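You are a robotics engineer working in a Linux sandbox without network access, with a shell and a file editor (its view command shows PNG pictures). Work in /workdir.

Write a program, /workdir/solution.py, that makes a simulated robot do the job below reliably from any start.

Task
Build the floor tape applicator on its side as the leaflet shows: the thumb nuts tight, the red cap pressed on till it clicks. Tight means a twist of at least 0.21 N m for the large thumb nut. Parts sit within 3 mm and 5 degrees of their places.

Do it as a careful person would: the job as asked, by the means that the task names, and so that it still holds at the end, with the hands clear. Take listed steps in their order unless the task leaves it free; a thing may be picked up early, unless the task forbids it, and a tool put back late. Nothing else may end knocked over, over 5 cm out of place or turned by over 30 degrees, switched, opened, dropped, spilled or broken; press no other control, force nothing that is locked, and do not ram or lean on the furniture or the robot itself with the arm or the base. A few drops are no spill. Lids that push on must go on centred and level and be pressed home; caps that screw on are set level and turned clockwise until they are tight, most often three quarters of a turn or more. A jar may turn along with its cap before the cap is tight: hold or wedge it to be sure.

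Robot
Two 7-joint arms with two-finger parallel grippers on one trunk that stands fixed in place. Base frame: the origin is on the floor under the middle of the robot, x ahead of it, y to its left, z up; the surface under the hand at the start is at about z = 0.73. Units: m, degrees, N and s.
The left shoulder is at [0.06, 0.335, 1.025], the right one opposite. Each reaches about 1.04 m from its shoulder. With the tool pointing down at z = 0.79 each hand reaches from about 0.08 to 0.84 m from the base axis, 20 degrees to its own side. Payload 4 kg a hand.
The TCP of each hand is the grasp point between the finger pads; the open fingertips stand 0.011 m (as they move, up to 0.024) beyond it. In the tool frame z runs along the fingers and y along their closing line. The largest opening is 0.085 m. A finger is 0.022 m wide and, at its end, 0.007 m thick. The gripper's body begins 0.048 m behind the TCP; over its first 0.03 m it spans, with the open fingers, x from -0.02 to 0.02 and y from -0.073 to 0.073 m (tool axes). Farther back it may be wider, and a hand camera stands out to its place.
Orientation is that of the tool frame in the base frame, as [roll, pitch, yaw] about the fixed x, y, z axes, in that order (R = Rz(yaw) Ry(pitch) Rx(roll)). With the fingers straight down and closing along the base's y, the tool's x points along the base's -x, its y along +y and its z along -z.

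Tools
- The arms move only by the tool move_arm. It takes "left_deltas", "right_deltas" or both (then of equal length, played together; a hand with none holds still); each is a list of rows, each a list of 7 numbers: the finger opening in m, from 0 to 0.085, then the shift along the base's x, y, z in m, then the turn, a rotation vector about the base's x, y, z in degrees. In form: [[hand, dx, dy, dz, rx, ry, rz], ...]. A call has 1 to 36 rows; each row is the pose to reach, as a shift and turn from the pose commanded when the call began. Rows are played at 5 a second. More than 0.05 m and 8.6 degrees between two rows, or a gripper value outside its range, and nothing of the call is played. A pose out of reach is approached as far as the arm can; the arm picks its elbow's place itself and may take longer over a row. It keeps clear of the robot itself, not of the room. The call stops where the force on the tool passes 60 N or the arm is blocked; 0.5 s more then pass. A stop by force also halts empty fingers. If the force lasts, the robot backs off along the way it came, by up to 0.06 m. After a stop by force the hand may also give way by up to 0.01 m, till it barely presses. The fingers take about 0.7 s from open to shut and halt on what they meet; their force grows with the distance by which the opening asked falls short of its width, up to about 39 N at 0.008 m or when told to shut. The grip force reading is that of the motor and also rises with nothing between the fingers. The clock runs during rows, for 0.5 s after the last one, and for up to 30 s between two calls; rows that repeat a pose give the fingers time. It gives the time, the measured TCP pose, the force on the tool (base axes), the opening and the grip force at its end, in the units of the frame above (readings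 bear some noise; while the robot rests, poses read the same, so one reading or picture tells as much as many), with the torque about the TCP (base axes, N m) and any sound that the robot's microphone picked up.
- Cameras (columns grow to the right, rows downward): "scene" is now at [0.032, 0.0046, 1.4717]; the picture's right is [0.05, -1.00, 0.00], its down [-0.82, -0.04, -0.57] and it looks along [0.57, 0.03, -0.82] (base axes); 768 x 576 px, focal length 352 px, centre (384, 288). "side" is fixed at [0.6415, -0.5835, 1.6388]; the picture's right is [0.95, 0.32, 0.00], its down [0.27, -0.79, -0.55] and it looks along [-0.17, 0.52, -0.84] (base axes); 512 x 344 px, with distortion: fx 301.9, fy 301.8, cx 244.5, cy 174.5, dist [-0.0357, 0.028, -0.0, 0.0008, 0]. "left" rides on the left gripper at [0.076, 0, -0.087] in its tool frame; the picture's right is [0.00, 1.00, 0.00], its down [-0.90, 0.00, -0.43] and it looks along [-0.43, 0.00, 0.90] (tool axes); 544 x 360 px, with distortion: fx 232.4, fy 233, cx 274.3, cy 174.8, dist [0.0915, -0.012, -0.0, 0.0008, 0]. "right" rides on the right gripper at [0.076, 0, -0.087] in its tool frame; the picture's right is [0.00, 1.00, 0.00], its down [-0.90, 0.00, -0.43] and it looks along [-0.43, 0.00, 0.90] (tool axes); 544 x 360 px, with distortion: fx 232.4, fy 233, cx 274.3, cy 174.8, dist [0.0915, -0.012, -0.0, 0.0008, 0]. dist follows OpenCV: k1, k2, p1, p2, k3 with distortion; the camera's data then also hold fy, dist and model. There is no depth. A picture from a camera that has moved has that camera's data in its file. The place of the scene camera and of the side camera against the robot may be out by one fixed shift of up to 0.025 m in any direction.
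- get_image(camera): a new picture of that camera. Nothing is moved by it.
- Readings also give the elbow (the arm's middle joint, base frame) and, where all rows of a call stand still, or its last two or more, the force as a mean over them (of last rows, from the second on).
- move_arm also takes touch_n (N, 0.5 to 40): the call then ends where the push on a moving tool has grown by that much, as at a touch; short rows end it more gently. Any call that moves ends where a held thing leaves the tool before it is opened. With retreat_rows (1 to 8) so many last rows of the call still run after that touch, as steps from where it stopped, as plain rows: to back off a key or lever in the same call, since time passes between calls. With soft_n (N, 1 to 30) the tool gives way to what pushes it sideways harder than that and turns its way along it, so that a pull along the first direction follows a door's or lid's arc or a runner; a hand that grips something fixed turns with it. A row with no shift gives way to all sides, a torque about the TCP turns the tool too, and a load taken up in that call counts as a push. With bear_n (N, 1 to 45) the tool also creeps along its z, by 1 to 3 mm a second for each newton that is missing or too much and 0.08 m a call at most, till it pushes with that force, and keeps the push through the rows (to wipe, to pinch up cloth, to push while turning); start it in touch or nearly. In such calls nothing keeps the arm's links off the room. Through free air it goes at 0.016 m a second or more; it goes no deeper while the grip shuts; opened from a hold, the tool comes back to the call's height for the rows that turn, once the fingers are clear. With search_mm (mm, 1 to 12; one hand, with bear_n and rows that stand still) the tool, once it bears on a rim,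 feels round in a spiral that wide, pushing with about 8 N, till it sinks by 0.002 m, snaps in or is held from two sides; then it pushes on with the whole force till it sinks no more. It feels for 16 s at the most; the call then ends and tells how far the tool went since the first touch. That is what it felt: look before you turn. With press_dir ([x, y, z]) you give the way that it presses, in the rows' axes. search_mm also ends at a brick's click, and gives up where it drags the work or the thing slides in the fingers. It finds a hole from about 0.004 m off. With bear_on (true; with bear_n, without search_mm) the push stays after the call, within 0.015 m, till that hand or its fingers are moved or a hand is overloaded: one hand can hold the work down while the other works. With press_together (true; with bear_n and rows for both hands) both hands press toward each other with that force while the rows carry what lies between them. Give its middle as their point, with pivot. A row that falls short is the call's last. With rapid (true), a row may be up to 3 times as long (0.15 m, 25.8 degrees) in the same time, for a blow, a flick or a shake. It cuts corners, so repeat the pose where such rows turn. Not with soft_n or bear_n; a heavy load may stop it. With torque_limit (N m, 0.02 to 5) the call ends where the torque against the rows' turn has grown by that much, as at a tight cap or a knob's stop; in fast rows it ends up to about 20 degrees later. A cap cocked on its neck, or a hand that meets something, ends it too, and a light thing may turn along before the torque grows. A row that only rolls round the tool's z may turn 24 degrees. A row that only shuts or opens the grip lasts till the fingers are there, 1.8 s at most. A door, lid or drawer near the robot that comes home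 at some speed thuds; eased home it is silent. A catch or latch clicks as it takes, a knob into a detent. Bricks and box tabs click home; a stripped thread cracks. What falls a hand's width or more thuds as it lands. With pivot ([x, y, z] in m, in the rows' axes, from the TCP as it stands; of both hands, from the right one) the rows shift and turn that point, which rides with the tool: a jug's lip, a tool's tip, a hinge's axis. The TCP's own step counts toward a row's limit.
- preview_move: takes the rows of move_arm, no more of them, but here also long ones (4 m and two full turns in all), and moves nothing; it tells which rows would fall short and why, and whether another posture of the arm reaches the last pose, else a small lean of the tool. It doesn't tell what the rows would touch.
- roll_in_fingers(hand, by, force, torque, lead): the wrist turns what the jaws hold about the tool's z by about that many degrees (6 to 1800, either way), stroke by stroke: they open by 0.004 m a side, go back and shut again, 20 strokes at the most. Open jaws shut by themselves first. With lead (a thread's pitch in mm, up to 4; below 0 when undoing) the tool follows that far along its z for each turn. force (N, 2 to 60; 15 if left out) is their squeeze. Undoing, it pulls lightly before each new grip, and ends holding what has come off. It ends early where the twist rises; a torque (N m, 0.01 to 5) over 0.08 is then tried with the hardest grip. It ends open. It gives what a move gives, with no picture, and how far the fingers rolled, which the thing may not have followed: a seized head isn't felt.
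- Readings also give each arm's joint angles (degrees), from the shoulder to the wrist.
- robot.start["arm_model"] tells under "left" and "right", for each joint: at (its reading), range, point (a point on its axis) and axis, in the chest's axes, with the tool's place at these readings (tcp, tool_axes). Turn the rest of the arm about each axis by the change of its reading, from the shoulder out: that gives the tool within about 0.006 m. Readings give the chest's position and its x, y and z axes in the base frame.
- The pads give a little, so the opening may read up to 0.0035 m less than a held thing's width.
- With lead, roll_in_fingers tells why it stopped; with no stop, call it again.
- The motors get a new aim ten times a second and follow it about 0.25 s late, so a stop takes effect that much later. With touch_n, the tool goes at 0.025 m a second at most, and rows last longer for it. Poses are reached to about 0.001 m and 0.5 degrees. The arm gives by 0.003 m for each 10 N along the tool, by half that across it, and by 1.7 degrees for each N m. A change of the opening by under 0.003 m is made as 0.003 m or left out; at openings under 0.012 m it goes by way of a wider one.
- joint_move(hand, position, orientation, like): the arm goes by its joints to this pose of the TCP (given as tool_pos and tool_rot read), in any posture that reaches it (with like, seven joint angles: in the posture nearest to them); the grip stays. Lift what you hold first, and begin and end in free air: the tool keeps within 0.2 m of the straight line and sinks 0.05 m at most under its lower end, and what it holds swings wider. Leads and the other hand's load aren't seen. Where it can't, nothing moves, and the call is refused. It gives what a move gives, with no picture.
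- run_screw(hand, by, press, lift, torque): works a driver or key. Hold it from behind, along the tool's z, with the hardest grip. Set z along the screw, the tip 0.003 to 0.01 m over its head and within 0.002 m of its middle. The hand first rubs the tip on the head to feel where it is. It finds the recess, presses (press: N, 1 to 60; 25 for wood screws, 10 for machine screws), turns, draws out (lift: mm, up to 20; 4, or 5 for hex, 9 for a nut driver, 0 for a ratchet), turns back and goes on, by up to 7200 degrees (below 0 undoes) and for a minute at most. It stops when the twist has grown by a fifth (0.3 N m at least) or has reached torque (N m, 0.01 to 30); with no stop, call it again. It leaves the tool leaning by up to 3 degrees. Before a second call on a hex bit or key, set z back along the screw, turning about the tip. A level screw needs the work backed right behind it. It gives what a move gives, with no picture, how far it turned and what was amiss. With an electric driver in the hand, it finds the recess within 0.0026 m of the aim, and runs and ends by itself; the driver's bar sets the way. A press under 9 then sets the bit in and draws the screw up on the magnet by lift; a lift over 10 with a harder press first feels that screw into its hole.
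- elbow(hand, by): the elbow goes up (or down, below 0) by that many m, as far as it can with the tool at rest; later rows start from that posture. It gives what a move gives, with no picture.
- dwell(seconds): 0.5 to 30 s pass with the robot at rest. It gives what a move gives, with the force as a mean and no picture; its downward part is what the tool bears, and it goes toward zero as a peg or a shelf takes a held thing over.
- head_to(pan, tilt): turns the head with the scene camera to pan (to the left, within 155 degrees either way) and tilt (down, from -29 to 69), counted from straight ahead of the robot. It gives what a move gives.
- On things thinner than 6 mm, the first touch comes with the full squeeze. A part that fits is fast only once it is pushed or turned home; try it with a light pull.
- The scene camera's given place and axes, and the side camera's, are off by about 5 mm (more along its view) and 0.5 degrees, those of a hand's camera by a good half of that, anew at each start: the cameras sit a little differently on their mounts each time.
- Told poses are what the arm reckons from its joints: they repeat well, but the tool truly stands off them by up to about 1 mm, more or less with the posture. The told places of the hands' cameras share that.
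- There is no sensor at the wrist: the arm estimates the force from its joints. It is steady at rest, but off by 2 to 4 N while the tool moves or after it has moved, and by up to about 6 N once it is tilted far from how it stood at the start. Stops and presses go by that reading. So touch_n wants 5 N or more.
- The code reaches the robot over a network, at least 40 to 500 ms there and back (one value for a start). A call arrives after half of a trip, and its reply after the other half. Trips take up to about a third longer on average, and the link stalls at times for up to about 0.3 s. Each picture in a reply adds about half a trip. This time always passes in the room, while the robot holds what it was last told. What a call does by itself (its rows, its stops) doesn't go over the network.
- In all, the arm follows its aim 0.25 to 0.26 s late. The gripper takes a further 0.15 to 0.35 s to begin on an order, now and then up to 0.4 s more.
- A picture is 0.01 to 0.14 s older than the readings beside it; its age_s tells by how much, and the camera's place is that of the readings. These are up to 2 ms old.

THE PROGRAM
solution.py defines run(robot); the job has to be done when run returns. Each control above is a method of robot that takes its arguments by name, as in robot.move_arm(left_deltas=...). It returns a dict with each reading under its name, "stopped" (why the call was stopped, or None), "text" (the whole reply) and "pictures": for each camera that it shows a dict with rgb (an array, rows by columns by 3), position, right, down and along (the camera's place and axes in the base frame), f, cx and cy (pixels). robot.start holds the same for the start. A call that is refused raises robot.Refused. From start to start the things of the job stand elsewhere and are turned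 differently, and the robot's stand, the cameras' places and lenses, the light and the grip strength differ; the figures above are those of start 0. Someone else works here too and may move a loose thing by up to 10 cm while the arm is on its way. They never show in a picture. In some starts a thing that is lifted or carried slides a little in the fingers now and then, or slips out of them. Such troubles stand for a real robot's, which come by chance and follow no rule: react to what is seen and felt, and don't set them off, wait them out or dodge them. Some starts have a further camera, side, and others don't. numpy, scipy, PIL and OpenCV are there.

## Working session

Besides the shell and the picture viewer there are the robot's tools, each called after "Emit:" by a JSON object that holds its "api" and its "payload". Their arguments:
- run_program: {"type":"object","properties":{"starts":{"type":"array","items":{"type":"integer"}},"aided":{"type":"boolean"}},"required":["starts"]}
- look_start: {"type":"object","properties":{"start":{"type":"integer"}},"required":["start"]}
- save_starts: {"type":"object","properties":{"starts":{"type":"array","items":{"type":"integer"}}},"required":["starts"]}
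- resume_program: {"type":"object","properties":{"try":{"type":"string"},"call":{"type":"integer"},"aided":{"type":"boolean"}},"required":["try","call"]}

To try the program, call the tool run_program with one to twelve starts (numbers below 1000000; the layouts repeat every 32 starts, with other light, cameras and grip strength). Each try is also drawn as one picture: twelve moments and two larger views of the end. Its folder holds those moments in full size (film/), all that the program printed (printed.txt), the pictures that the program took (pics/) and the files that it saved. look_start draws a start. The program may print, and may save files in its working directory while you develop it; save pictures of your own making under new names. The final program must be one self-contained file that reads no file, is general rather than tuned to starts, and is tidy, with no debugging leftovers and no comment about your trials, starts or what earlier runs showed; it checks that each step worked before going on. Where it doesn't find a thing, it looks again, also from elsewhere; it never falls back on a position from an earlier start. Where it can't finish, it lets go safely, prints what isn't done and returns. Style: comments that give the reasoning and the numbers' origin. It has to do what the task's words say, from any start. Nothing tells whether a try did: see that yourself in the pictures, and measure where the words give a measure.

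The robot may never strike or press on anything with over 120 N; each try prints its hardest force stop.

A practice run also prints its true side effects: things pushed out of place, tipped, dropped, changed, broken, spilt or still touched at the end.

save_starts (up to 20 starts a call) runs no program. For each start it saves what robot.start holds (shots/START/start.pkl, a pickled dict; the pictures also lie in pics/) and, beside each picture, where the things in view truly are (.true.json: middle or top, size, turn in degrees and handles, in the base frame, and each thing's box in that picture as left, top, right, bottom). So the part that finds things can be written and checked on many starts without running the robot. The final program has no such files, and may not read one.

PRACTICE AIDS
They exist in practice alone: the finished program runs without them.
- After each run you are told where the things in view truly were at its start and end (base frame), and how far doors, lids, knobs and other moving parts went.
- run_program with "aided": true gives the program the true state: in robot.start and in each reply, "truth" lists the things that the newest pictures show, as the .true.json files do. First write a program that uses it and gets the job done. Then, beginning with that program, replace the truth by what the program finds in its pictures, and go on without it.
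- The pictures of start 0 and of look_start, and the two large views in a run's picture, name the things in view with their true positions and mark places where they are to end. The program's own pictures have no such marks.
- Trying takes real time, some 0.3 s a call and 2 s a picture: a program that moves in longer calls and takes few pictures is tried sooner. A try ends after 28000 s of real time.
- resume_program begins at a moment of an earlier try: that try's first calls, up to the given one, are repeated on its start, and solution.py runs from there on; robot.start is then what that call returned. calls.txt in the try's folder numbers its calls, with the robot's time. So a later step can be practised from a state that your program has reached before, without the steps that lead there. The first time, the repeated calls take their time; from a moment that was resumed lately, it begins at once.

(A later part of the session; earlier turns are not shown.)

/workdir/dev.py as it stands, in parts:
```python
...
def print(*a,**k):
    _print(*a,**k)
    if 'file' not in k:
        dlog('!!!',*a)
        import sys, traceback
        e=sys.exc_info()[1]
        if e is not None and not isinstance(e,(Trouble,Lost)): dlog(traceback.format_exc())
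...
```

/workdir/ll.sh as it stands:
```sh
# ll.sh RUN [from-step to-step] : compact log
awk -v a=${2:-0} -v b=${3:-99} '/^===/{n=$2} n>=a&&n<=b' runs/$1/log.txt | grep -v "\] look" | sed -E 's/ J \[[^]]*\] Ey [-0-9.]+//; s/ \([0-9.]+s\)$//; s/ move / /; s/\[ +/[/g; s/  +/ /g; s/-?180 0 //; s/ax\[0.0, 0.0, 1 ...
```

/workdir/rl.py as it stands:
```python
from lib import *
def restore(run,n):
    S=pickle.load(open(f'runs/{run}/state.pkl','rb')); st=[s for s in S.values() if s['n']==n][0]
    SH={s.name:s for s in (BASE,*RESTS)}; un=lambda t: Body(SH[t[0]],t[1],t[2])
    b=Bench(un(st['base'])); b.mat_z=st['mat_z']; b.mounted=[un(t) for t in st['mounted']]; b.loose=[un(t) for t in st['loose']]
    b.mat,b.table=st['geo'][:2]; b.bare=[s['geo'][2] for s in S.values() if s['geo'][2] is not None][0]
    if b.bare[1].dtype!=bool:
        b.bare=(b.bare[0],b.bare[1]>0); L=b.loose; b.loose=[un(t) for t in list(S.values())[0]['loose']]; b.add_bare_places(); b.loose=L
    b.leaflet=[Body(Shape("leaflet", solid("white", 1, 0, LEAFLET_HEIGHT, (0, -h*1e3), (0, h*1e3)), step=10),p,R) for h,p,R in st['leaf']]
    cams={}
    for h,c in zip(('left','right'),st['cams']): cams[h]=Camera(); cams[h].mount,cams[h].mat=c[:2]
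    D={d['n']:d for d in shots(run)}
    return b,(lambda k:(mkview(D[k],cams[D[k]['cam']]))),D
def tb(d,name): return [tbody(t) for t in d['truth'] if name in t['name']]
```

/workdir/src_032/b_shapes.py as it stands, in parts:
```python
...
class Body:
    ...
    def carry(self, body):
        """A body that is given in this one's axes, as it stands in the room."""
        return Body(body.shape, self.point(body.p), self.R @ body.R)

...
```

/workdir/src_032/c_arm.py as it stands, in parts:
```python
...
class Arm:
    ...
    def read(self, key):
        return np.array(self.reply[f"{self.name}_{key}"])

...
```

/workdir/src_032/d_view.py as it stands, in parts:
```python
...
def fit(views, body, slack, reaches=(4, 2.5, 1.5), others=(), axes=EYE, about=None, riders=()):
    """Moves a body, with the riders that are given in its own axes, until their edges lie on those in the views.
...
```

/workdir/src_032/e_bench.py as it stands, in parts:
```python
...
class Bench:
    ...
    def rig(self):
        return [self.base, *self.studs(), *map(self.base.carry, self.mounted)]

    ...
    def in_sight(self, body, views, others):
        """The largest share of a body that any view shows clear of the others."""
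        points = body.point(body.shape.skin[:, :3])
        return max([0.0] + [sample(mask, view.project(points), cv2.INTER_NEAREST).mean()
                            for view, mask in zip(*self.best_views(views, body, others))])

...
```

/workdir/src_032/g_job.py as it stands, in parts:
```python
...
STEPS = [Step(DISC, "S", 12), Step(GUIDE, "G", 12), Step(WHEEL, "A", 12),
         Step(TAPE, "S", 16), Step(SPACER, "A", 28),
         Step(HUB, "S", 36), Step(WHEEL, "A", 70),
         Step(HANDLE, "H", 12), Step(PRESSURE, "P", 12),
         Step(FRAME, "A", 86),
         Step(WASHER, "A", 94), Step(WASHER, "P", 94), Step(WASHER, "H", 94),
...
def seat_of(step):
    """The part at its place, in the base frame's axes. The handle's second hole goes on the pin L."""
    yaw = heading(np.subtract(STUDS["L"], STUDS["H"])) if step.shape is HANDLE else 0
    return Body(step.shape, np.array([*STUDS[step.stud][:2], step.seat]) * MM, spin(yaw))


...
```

View /workdir/v/a.png

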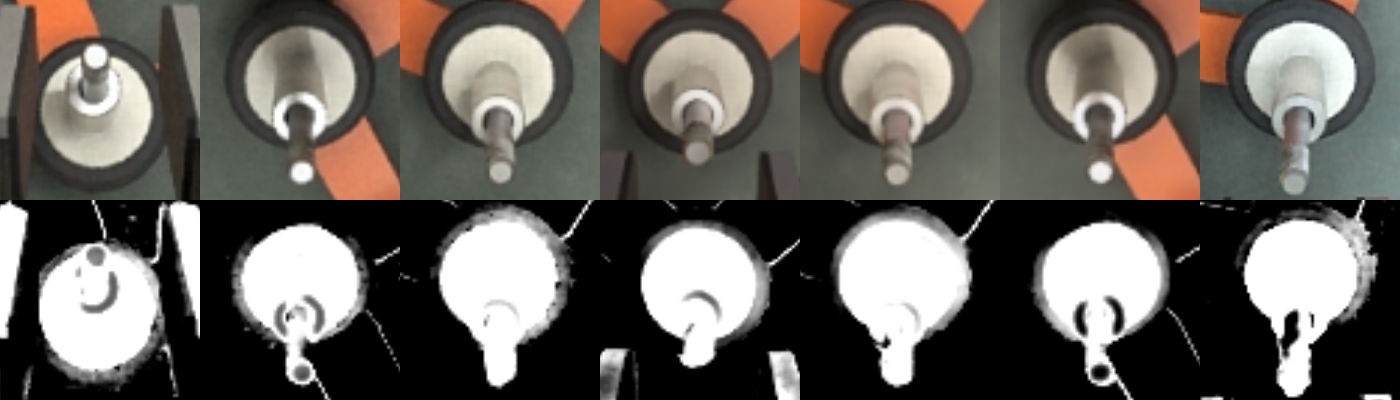

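```bash
cd /workdir && export OMP_NUM_THREADS=1 && cat > t49.py <<'EOF'
import glob,re,collections
S=collections.defaultdict(list); T=collections.defaultdict(list); H=collections.defaultdict(list)
for f in sorted(glob.glob('runs/03[1-9]*/log.txt')):
    n=None
    for l in open(f):
        if l.startswith('==='): n=' '.join(l.split()[1:4]); first=True
        if n and '# on_stud' in l and first: S[n].append(float(l.split()[2])); first=False
        if n and '# track' in l: T[n].append(float(re.search(r'q([0-9.]+)',l)[1]))
        if n and '# measure_held' in l: H[n].append(float(re.search(r'q([-0-9.]+)',l)[1]))
for n in S: print(n.ljust(20),'seat',sorted(S[n])[:4],'track',sorted(T[n])[:3],'held',sorted(H[n])[:3])
EOF
python3 t49.py; cat > t50.py <<'EOF'
from rl import *
for run in sorted(glob.glob('runs/03[12]*')):
    run=run[5:]; b,V,D=restore(run,4); seat=b.base.carry(seat_of(STEPS[4])); rig=b.rig()
    import re
    L=open(f'runs/{run}/log.txt').read().split('\n'); n=-1; res={2:[],3:[],4:[],5:[]}; took=False
    for i,l in enumerate(L):
        if l.startswith('==='): n=int(l.split()[1])
        m=re.match(r'\[(\d+)\] look',l)
        if m and n in res and 'track' in L[i+1]+L[i+2] and (n in(3,5) or 'on_stud' in L[i+2]):
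            v=V(int(m[1]))
            if b.in_sight(seat,[v],[])>0.8: res[n].append(round(float(fit([v],seat,(.5,.5,.5,0,0,0),others=rig)[1]),2))
    print(run,'absent',res[2],res[3],'present',res[4][:3],res[5])
EOF
python3 t50.py
```

```text
0 spool disc         seat [1.25, 1.3, 1.36, 1.39] track [0.97, 0.99, 1.0] held [1.41, 1.43, 1.45]
1 guide roller       seat [1.72, 1.76, 1.76, 1.76] track [0.68, 0.72, 0.72] held [0.85, 0.9, 0.94]
2 wheel A            seat [1.54, 1.57, 1.59, 1.66] track [0.69, 0.74, 0.74] held [0.95, 1.12, 1.14]
3 tape roll          seat [1.68, 1.7, 1.7, 1.72] track [0.71, 0.77, 0.78] held [1.53, 1.55, 1.55]
4 spacer A           seat [0.4, 0.55, 0.65, 0.65] track [0.72, 0.76, 0.76] held [0.87, 0.92, 0.95]
5 spool hub          seat [1.66, 1.67, 1.68, 1.72] track [0.85, 0.86, 0.86] held [1.51, 1.55, 1.57]
6 wheel A            seat [1.36, 1.49, 1.49, 1.51] track [0.75, 0.78, 0.81] held [1.04, 1.14, 1.15]
7 handle H           seat [1.24, 1.26, 1.28, 1.29] track [0.68, 0.69, 0.69] held [0.68, 0.69, 0.73]
8 pressure roller    seat [1.72, 1.74, 1.76, 1.78] track [0.74, 0.74, 0.76] held [1.49, 1.5, 1.53]
9 side frame         seat [1.6, 1.65, 1.65, 1.65] track [0.47, 0.54, 0.68] held [1.58, 1.59, 1.61]
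10 washer A          seat [1.44, 1.51, 1.53, 1.55] track [0.65, 0.66, 0.67] held [0.46, 0.6, 0.73]
11 washer P          seat [1.75, 1.79, 1.81, 1.84] track [0.59, 0.63, 0.64] held [1.14, 1.21, 1.35]
12 washer H          seat [1.76, 1.79, 1.84, 1.87] track [0.63, 0.63, 0.65] held [0.64, 0.88, 1.28]
13 red cap           seat [0.27, 0.33, 1.64, 1.65] track [0.35, 0.55, 0.56] held [1.13, 1.25, 1.28]
14 thumb nut         seat [1.14, 1.15, 1.22, 1.26] track [0.55, 0.57, 0.6] held [0.93, 0.97, 1.13]
15 thumb nut         seat [1.26, 1.29, 1.36, 1.36] track [0.62, 0.63, 0.63] held [1.01, 1.16, 1.16]
16 thumb nut         seat [1.03, 1.18, 1.19, 1.23] track [0.3, 0.38, 0.41] held [1.34, 1.36, 1.39]
031_start16 absent [0.59] [] present [0.64] []
031_start17 absent [0.36] [] present [0.61, 0.59] [0.48]
031_start18 absent [0.3] [] present [0.5] []
031_start19 absent [0.36] [] present [0.69] []
031_start20 absent [0.48] [] present [0.64] []
032_start34 absent [0.51] [] present [0.7] []
032_start38 absent [0.41] [0.37, 0.37, 0.21] present [0.43, 0.65, 0.73] []
032_start43 absent [0.31] [0.22, 0.22, 0.17] present [0.72, 0.72, 0.66] []
032_start46 absent [0.52] [] present [0.7] []
032_start48 absent [0.45] [] present [0.72] []
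032_start52 absent [0.49] [] present [0.56, 0.68, 0.71] []
```

```bash
cd /workdir && ./ll.sh 032_start46 7 7 | grep -v "# track" | sed -E 's/stopped in row ([0-9]+) \((left|right) hand\): the /STOP\1 /; s/ Tz [-0-9.]+//' | cut -c1-150 | head -112
```

```text
=== 7 handle H call 211 t352.6
 # choose handle [568.2 410.8 766.9]  left pitch 0 d12 p6 cost 0.40 direct True 
[212] t355.4 l [504.8 253.7 898.8] [27] F [-0.3 0.7 -0.2] g 58.0 0.1 
[213] t357.7 l [573.3 457.8 898.7] [84] F [1.8 1.1 1.7] g 57.6 0.1 
 # choose handle [552.7 411. 772.2] ax[-0.02, -0.19, 0.98] left pitch 0 d12 p6 cost 0.40 direct True 
[215] t359.4 l [557.1 449.8 900.9] [180 -11 84] F [0.8 3.7 -0.9] g 57.6 0.0 
[216] t360.8 l [557.1 449.9 861.9] [180 -11 84] F [-0.8 0.5 1.3] g 39.6 0.0 
!!! handle on H: the handle isn't where it was
[218] t362.5 l [557.6 449.5 901. ] [180 -11 84] F [1.1 1.1 -0.3] g 40.0 0.1 
[219] t365.9 l [550.5 405.6 925.8] [-174 0 -8] F [0.9 0. -0.3] g 85.2 0.2 
[220] t369.2 l [543.6 362.3 949.5] [-101] F [0.9 -0.5 -0.3] g 85.2 0.0 
[222] t371.9 l [575.3 391.9 949.7] [-42] F [-0.4 1.7 0.8] g 85.2 0.0 
[223] t374.0 l [602.9 419.7 949.9] [9] F [1.2 0.8 -0.9] g 85.2 0.1 
[225] t376.5 l [562.5 437.7 950.1] [68] F [1.5 1.2 0. ] g 85.2 0.0 
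[226] t378.7 l [528.3 454.7 950. ] [119] F [1.6 -0.7 0.4] g 85.2 0.0 
[227] t380.4 l elbo [528.5 454.4 949.9] [119] F [1.9 -0.3 -0.3] g 85.2 0.1 {'by': 0.3} 
 # add_found ('handle', ('handle [550.7 398.4 766.9] ax[-0.0, 0.0, 1.0]', ''))
 # choose handle [550.7 398.4 766.9] ax[-0.0, 0.0, 1.0] left pitch 0 d12 p6 cost 1.97 direct True 
[229] t394.7 l [556.2 444.6 899.7] [83] F [0.2 1. -0.7] g 58.4 0.1 
 # choose handle [550.9 395.3 759.7] ax[-0.02, -0.03, 1.0] left pitch 0 d12 p6 cost 1.94 direct True 
[231] t396.7 l [554.1 440.3 835.5] [179 -2 85] F [0.4 0.6 0. ] g 40.4 0.0 
!!! handle on H: the handle isn't where it was
[233] t398.5 l [554.7 440.7 900. ] [179 -2 85] F [1.7 2.5 -0.3] g 40.4 0.0 
[234] t401.9 l [546.6 392.2 926.1] [-179 -1 -13] F [0.1 1.5 -0.2] g 85.2 0.1 
[235] t405.1 l [539.6 346.6 949.6] [-102] F [0.4 2.2 -0.6] g 85.2 0.1 
[237] t407.6 l [573.2 376.4 949.9] [-44] F [-0.2 0.3 1. ] g 85.2 0.1 
[238] t409.8 l [600.7 401.7 949.7] [8] F [-0.3 1.3 0.5] g 85.2 0.1 
[240] t412.3 l [561.6 421.9 950.5] [66] F [0.2 1.3 -0.3] g 85.2 0.1 
[241] t414.5 l [527.4 440. 949.7] [118] F [1.2 1.5 -1. ] g 85.2 0.0 
 # add_found ('handle', ('handle [552.2 397.4 766.9] ax[-0.0, 0.0, 1.0]', ''))
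 # choose handle [552.2 397.4 766.9] ax[-0.0, 0.0, 1.0] left pitch 0 d12 p6 cost 3.46 direct True 
[243] t429.0 l [555.9 444.2 898.4] [85] F [-0.5 0.9 -1.4] g 58.4 0.0 
 # choose handle [550.2 392.6 758.4]  left pitch 0 d12 p6 cost 3.41 direct True 
[245] t431.0 l [554.6 439.5 831.3] [85] F [-0.8 1.4 0.4] g 40.4 0.1 
[247] t432.1 l [554.6 440.5 826.9] [180 -2 85] F [0.1 1.5 0.6] g 40.4 0.2 
[248] t434.3 l [554.5 440.2 797.2] [180 -2 85] F [1.5 0.1 0.1] g 40.4 0.1 {'touch_n': 8} 
[249] t435.6 l [554.6 440.3 797.2] [180 -2 85] F [1.4 -0.1 0.1] g 28.0 20.9 
[250] t437.0 l [554. 439.8 809.7] [180 -2 85] F [1.4 0.1 -3.5] g 28.0 20.9 
 # take held [25. -0. 72.9] ax[-0.0, -0.0, -1.0]
[251] t439.0 l [554.6 440. 948.9] [180 -2 85] F [1.4 0.9 -2.3] g 28.0 21.0 
[252] t441.8 l [554.9 319.2 948.2] [-178 -1 12] F [0.2 1.8 -0.1] g 28.0 20.7 
[253] t444.7 l [555.2 187.1 948.3] [-69] F [0. 1.7 -2.6] g 28.0 21.1 
[254] t447.3 l [555.1 77.5 948.5] [-135] F [-0.3 -0.7 -1.8] g 28.0 21.1 
 # measure_held slid[] q1.18 [25.2 -0.5 70.8] ax[-0.004, -0.008, -1.0] 
[256] t449.2 l [554.6 78.2 928.3] [-135] F [0.4 0.4 0.2] g 28.0 20.4 
 # measure_held slid[] q1.22 [27.2 -1.1 69.9] ax[-0.024, -0.007, -1.0] 
[258] t450.7 l [554.5 78.3 925.2] [-180 1 -136] F [1.4 0. 0.7] g 28.0 21.0 
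[259] t453.4 l [554.8 78.4 916.8] [-180 1 -136] F [2.1 0.5 3.5] g 28.0 21.3 {'touch_n': 7} 
[260] t454.8 l [557.3 80.3 914. ] [-179 2 -135] F [0.6 1.1 -2.6] g 28.0 20.7 {'touch_n': 10} STOP4 force on the tool changed by as much 
[261] t459.1 l [559.7 81.6 911.1] [-179 2 -135] F [-0.1 2.8 8.5] g 28.0 20.6 {'bear_n': 8, 'press_dir': [0, 0, -1]} 
[262] t460.1 l [557.8 80.9 911.4] [-179 2 -135] F [0.4 1.3 2.1] g 28.0 20.4 
[263] t461.1 l [557.2 80.3 913. ] [-180 2 -135] F [-0.7 0.1 -0.7] g 28.0 20.4 
[264] t462.4 l [557.8 80.5 910.4] [-180 2 -135] F [-0.6 0.8 -1.2] g 28.0 21.2 {'touch_n': 10} STOP4 force on the tool changed by as much 
[265] t463.8 l [557.4 80.3 929.3] [-179 2 -135] F [0.7 1.7 -0.3] g 28.0 20.8 
[266] t464.6 l [554.2 78.3 928.6] [-179 2 -136] F [2.4 1.5 0.3] g 28.0 20.4 
 # measure_held slid[] q1.11 [42.8 -0.6 54.7] ax[-0.305, -0.011, -0.952] 
[268] t466.0 l [554.5 78. 955.7] [-180 1 -136] F [-0.2 1.9 0.2] g 28.0 20.3 
[269] t468.3 l [553.7 76.6 954.2] [-179 18 -136] F [0.8 0.5 -2.4] g 28.0 20.9 
 # measure_held slid[] q1.44 [43.4 -0.6 54.9] ax[-0.301, -0.012, -0.954] 
[271] t471.5 l [554.4 77.5 924. ] [-179 18 -136] F [0.1 0.4 0.8] g 28.0 20.7 
 # measure_held slid[] q1.44 [42.5 -1. 54.4] ax[-0.31, -0.006, -0.951] 
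[273] t473.0 l [553.6 75.9 920.6] [-180 18 -136] F [1.1 1.1 -0.2] g 28.0 21.2 
[274] t475.8 l [554.1 76.1 913.9] [-180 18 -136] F [0.6 2.6 6.1] g 28.0 21.0 {'touch_n': 7} 
[275] t477.3 l [559.8 81.1 906.1] [-179 19 -136] F [1.6 1.2 -0.9] g 28.0 20.8 {'touch_n': 10} STOP5 force on the tool changed by as much 
[276] t481.7 l [562.6 83.4 899. ] [-179 19 -135] F [7. 5.6 5.3] g 28.0 20.6 {'bear_n': 8, 'press_dir': [0, 0, -1]} 
[277] t482.7 l [562.1 82.8 899.4] [-179 19 -136] F [5.8 4. 1.3] g 28.0 21.5 
[278] t483.6 l [560.4 81.7 900.8] [-180 19 -136] F [3.3 3.9 0.1] g 28.0 20.9 
[279] t485.1 l [562.9 84.4 893.3] [-179 19 -136] F [1. 2.9 -0.7] g 28.0 20.7 {'touch_n': 10} STOP4 force on the tool changed by as much 
[280] t489.5 l [566.8 87.8 884.8] [-179 19 -135] F [5.2 3.7 6.1] g 28.0 20.9 {'bear_n': 8, 'press_dir': [0, 0, -1]} 
[281] t490.4 l [565.8 87.3 885.9] [-179 19 -135] F [5.2 2.5 1.5] g 28.0 20.8 
[282] t491.4 l [564.9 86.4 887.1] [-179 19 -136] F [3.4 2.3 0.6] g 28.0 20.2 
[283] t492.8 l [566.9 87.6 880. ] [-179 20 -135] F [0. 0.2 2.2] g 28.0 20.6 {'touch_n': 10} STOP4 force on the tool changed by as much 
[284] t497.2 l [568.2 87.5 879. ] [-179 20 -135] F [1.8 1.1 6.1] g 28.0 20.5 {'bear_n': 8, 'press_dir': [0, 0, -1]} 
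[285] t498.2 l [567.3 88. 879.3] [-179 20 -135] F [2.3 0.4 1. ] g 28.0 20.9 
[286] t499.1 l [566.7 87.3 882.1] [-179 20 -135] F [2.1 -0.2 -0.2] g 28.0 20.8 
[287] t500.5 l [567.7 87.8 879.1] [-179 20 -135] F [3.2 2.7 0.1] g 28.0 21.1 {'touch_n': 10} STOP4 force on the tool changed by as much 
[288] t502.9 l [567. 87.5 923.6] [-179 19 -136] F [1. -0.2 -2.7] g 28.0 20.3 
[289] t504.3 l [553.5 75.9 921.9] [-180 18 -136] F [1.9 0.8 -1.5] g 28.0 21.5 
 # measure_held slid[] q0.76 [42.7 -0.4 54.4] ax[-0.311, -0.007, -0.95] 
[291] t505.7 l [553.9 76.1 919.7] [-180 18 -136] F [1.6 0.8 -1.8] g 28.0 21.1 
[292] t508.5 l [553.1 76.4 909.4] [-180 18 -136] F [1.2 2.3 -0.6] g 28.0 20.7 {'touch_n': 7} 
[293] t510.3 l [555.8 79.1 893.9] [-179 19 -136] F [1. 1.4 0.1] g 28.0 20.9 {'touch_n': 10} STOP6 force on the tool changed by as much 
[294] t514.6 l [556.8 79.5 892.7] [-180 19 -136] F [1.6 5.2 6.9] g 28.0 20.9 {'bear_n': 8, 'press_dir': [0, 0, -1]} 
[295] t515.6 l [556.6 79.4 892.8] [-180 19 -136] F [3.1 3.9 0.8] g 28.0 20.9 
[296] t516.6 l [556.3 79.5 893.2] [-180 19 -136] F [3.5 3.3 -1.6] g 28.0 20.2 
[297] t517.6 l [556.5 79.9 896.1] [-180 19 -136] F [3. 4. -3.] g 28.0 21.1 
[298] t518.8 l [556.3 79.5 892.8] [-180 19 -136] F [1.5 3.8 0.3] g 28.0 21.1 {'touch_n': 10} STOP3 force on the tool changed by as much 
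[299] t520.8 l [555.8 78.8 923.3] [-179 19 -136] F [1.8 0.2 -4.1] g 28.0 21.3 
[300] t521.5 l [553.5 75.6 922.6] [-180 18 -136] F [0.7 1.2 -2. ] g 28.0 20.8 
 # measure_held slid[] q0.68 [25.2 -0.4 72.9] ax[-0.0, 0.006, -1.0] 
[302] t523.6 l [553.1 75.9 956.4] [-180 18 -136] F [0.5 -0.6 -1.7] g 28.0 20.5 
[303] t525.2 l [553.7 76.5 957.3] [180 -1 -135] F [0. 2.4 -0.9] g 28.0 20.3 
 # measure_held slid[] q0.73 [23.2 -0.8 73.5] ax[0.024, 0.005, -1.0] 
[305] t527.6 l [553.8 77.2 930.3] [180 -2 -135] F [2.1 3.5 -0.9] g 28.0 20.7 
 # measure_held slid[] q0.69 [23.7 -1.5 73.3] ax[0.015, 0.008, -1.0] 
[307] t529.1 l [552.7 75.8 927.6] [179 -1 -136] F [1.3 3.7 -0.2] g 28.0 20.2 
[308] t531.8 l [552.9 75.2 923.9] [179 -1 -136] F [2.9 2.4 1.5] g 28.0 21.0 {'touch_n': 7} STOP10 force on the tool changed by as muc 
[309] t548.9 l [551.3 74.8 923.3] [-180 -1 -136] F [0.1 -0.6 4.3] g 28.0 21.2 {'bear_n': 7, 'press_dir': [0, 0, -1], 'search_mm': 3} ['the left tool w
[310] t549.9 l [550.4 76. 923. ] [180 -1 -137] F [-0.2 0.8 1.7] g 28.0 20.8 
[311] t550.9 l [550.5 76.2 923. ] [180 -1 -137] F [-0.5 1. -0.9] g 28.0 20.6 
[312] t551.9 l [550.4 76.6 927. ] [180 -1 -137] F [-0.2 1.4 -1. ] g 28.0 21.0 
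[313] t552.7 l [550.2 76.4 930.6] [180 -1 -137] F [-1.2 1.6 -1. ] g 28.0 20.7 
[314] t553.5 l [553.7 76.2 929.8] [179 -1 -137] F [0.1 0.4 -0.6] g 28.0 21.3 
 # measure_held slid[] q0.89 [3.3 -2. 90.1] ax[0.321, 0.013, -0.947] 
[316] t555.3 l [553.4 75.8 969. ] [179 -1 -137] F [1.9 0.1 -2.1] g 28.0 20.1 
[317] t556.9 l [559.8 82.8 969.3] [179 -18 -136] F [0.1 1.5 -0.9] g 28.0 20.5 
 # measure_held slid[] q0.94 [5.1 -1.7 90.1] ax[0.313, 0.016, -0.95] 
[319] t559.2 l [558.9 82. 941.2] [179 -18 -136] F [-0.1 0.7 -2. ] g 28.0 21.0 
 # measure_held slid[] q0.80 [13.5 -1.6 84. ] ax[0.279, 0.016, -0.96] 
[321] t560.7 l [560.9 83. 934.5] [179 -17 -135] F [-0.6 -0.2 -0.3] g 28.0 20.8 
 # measure_held slid[] q0.98 [13.6 -1.4 83.9] ax[0.279, 0.019, -0.96] 
[323] t562.1 l [562.7 85.7 931.2] [179 -16 -135] F [1.1 0.6 1.1] g 28.0 21.1 
```

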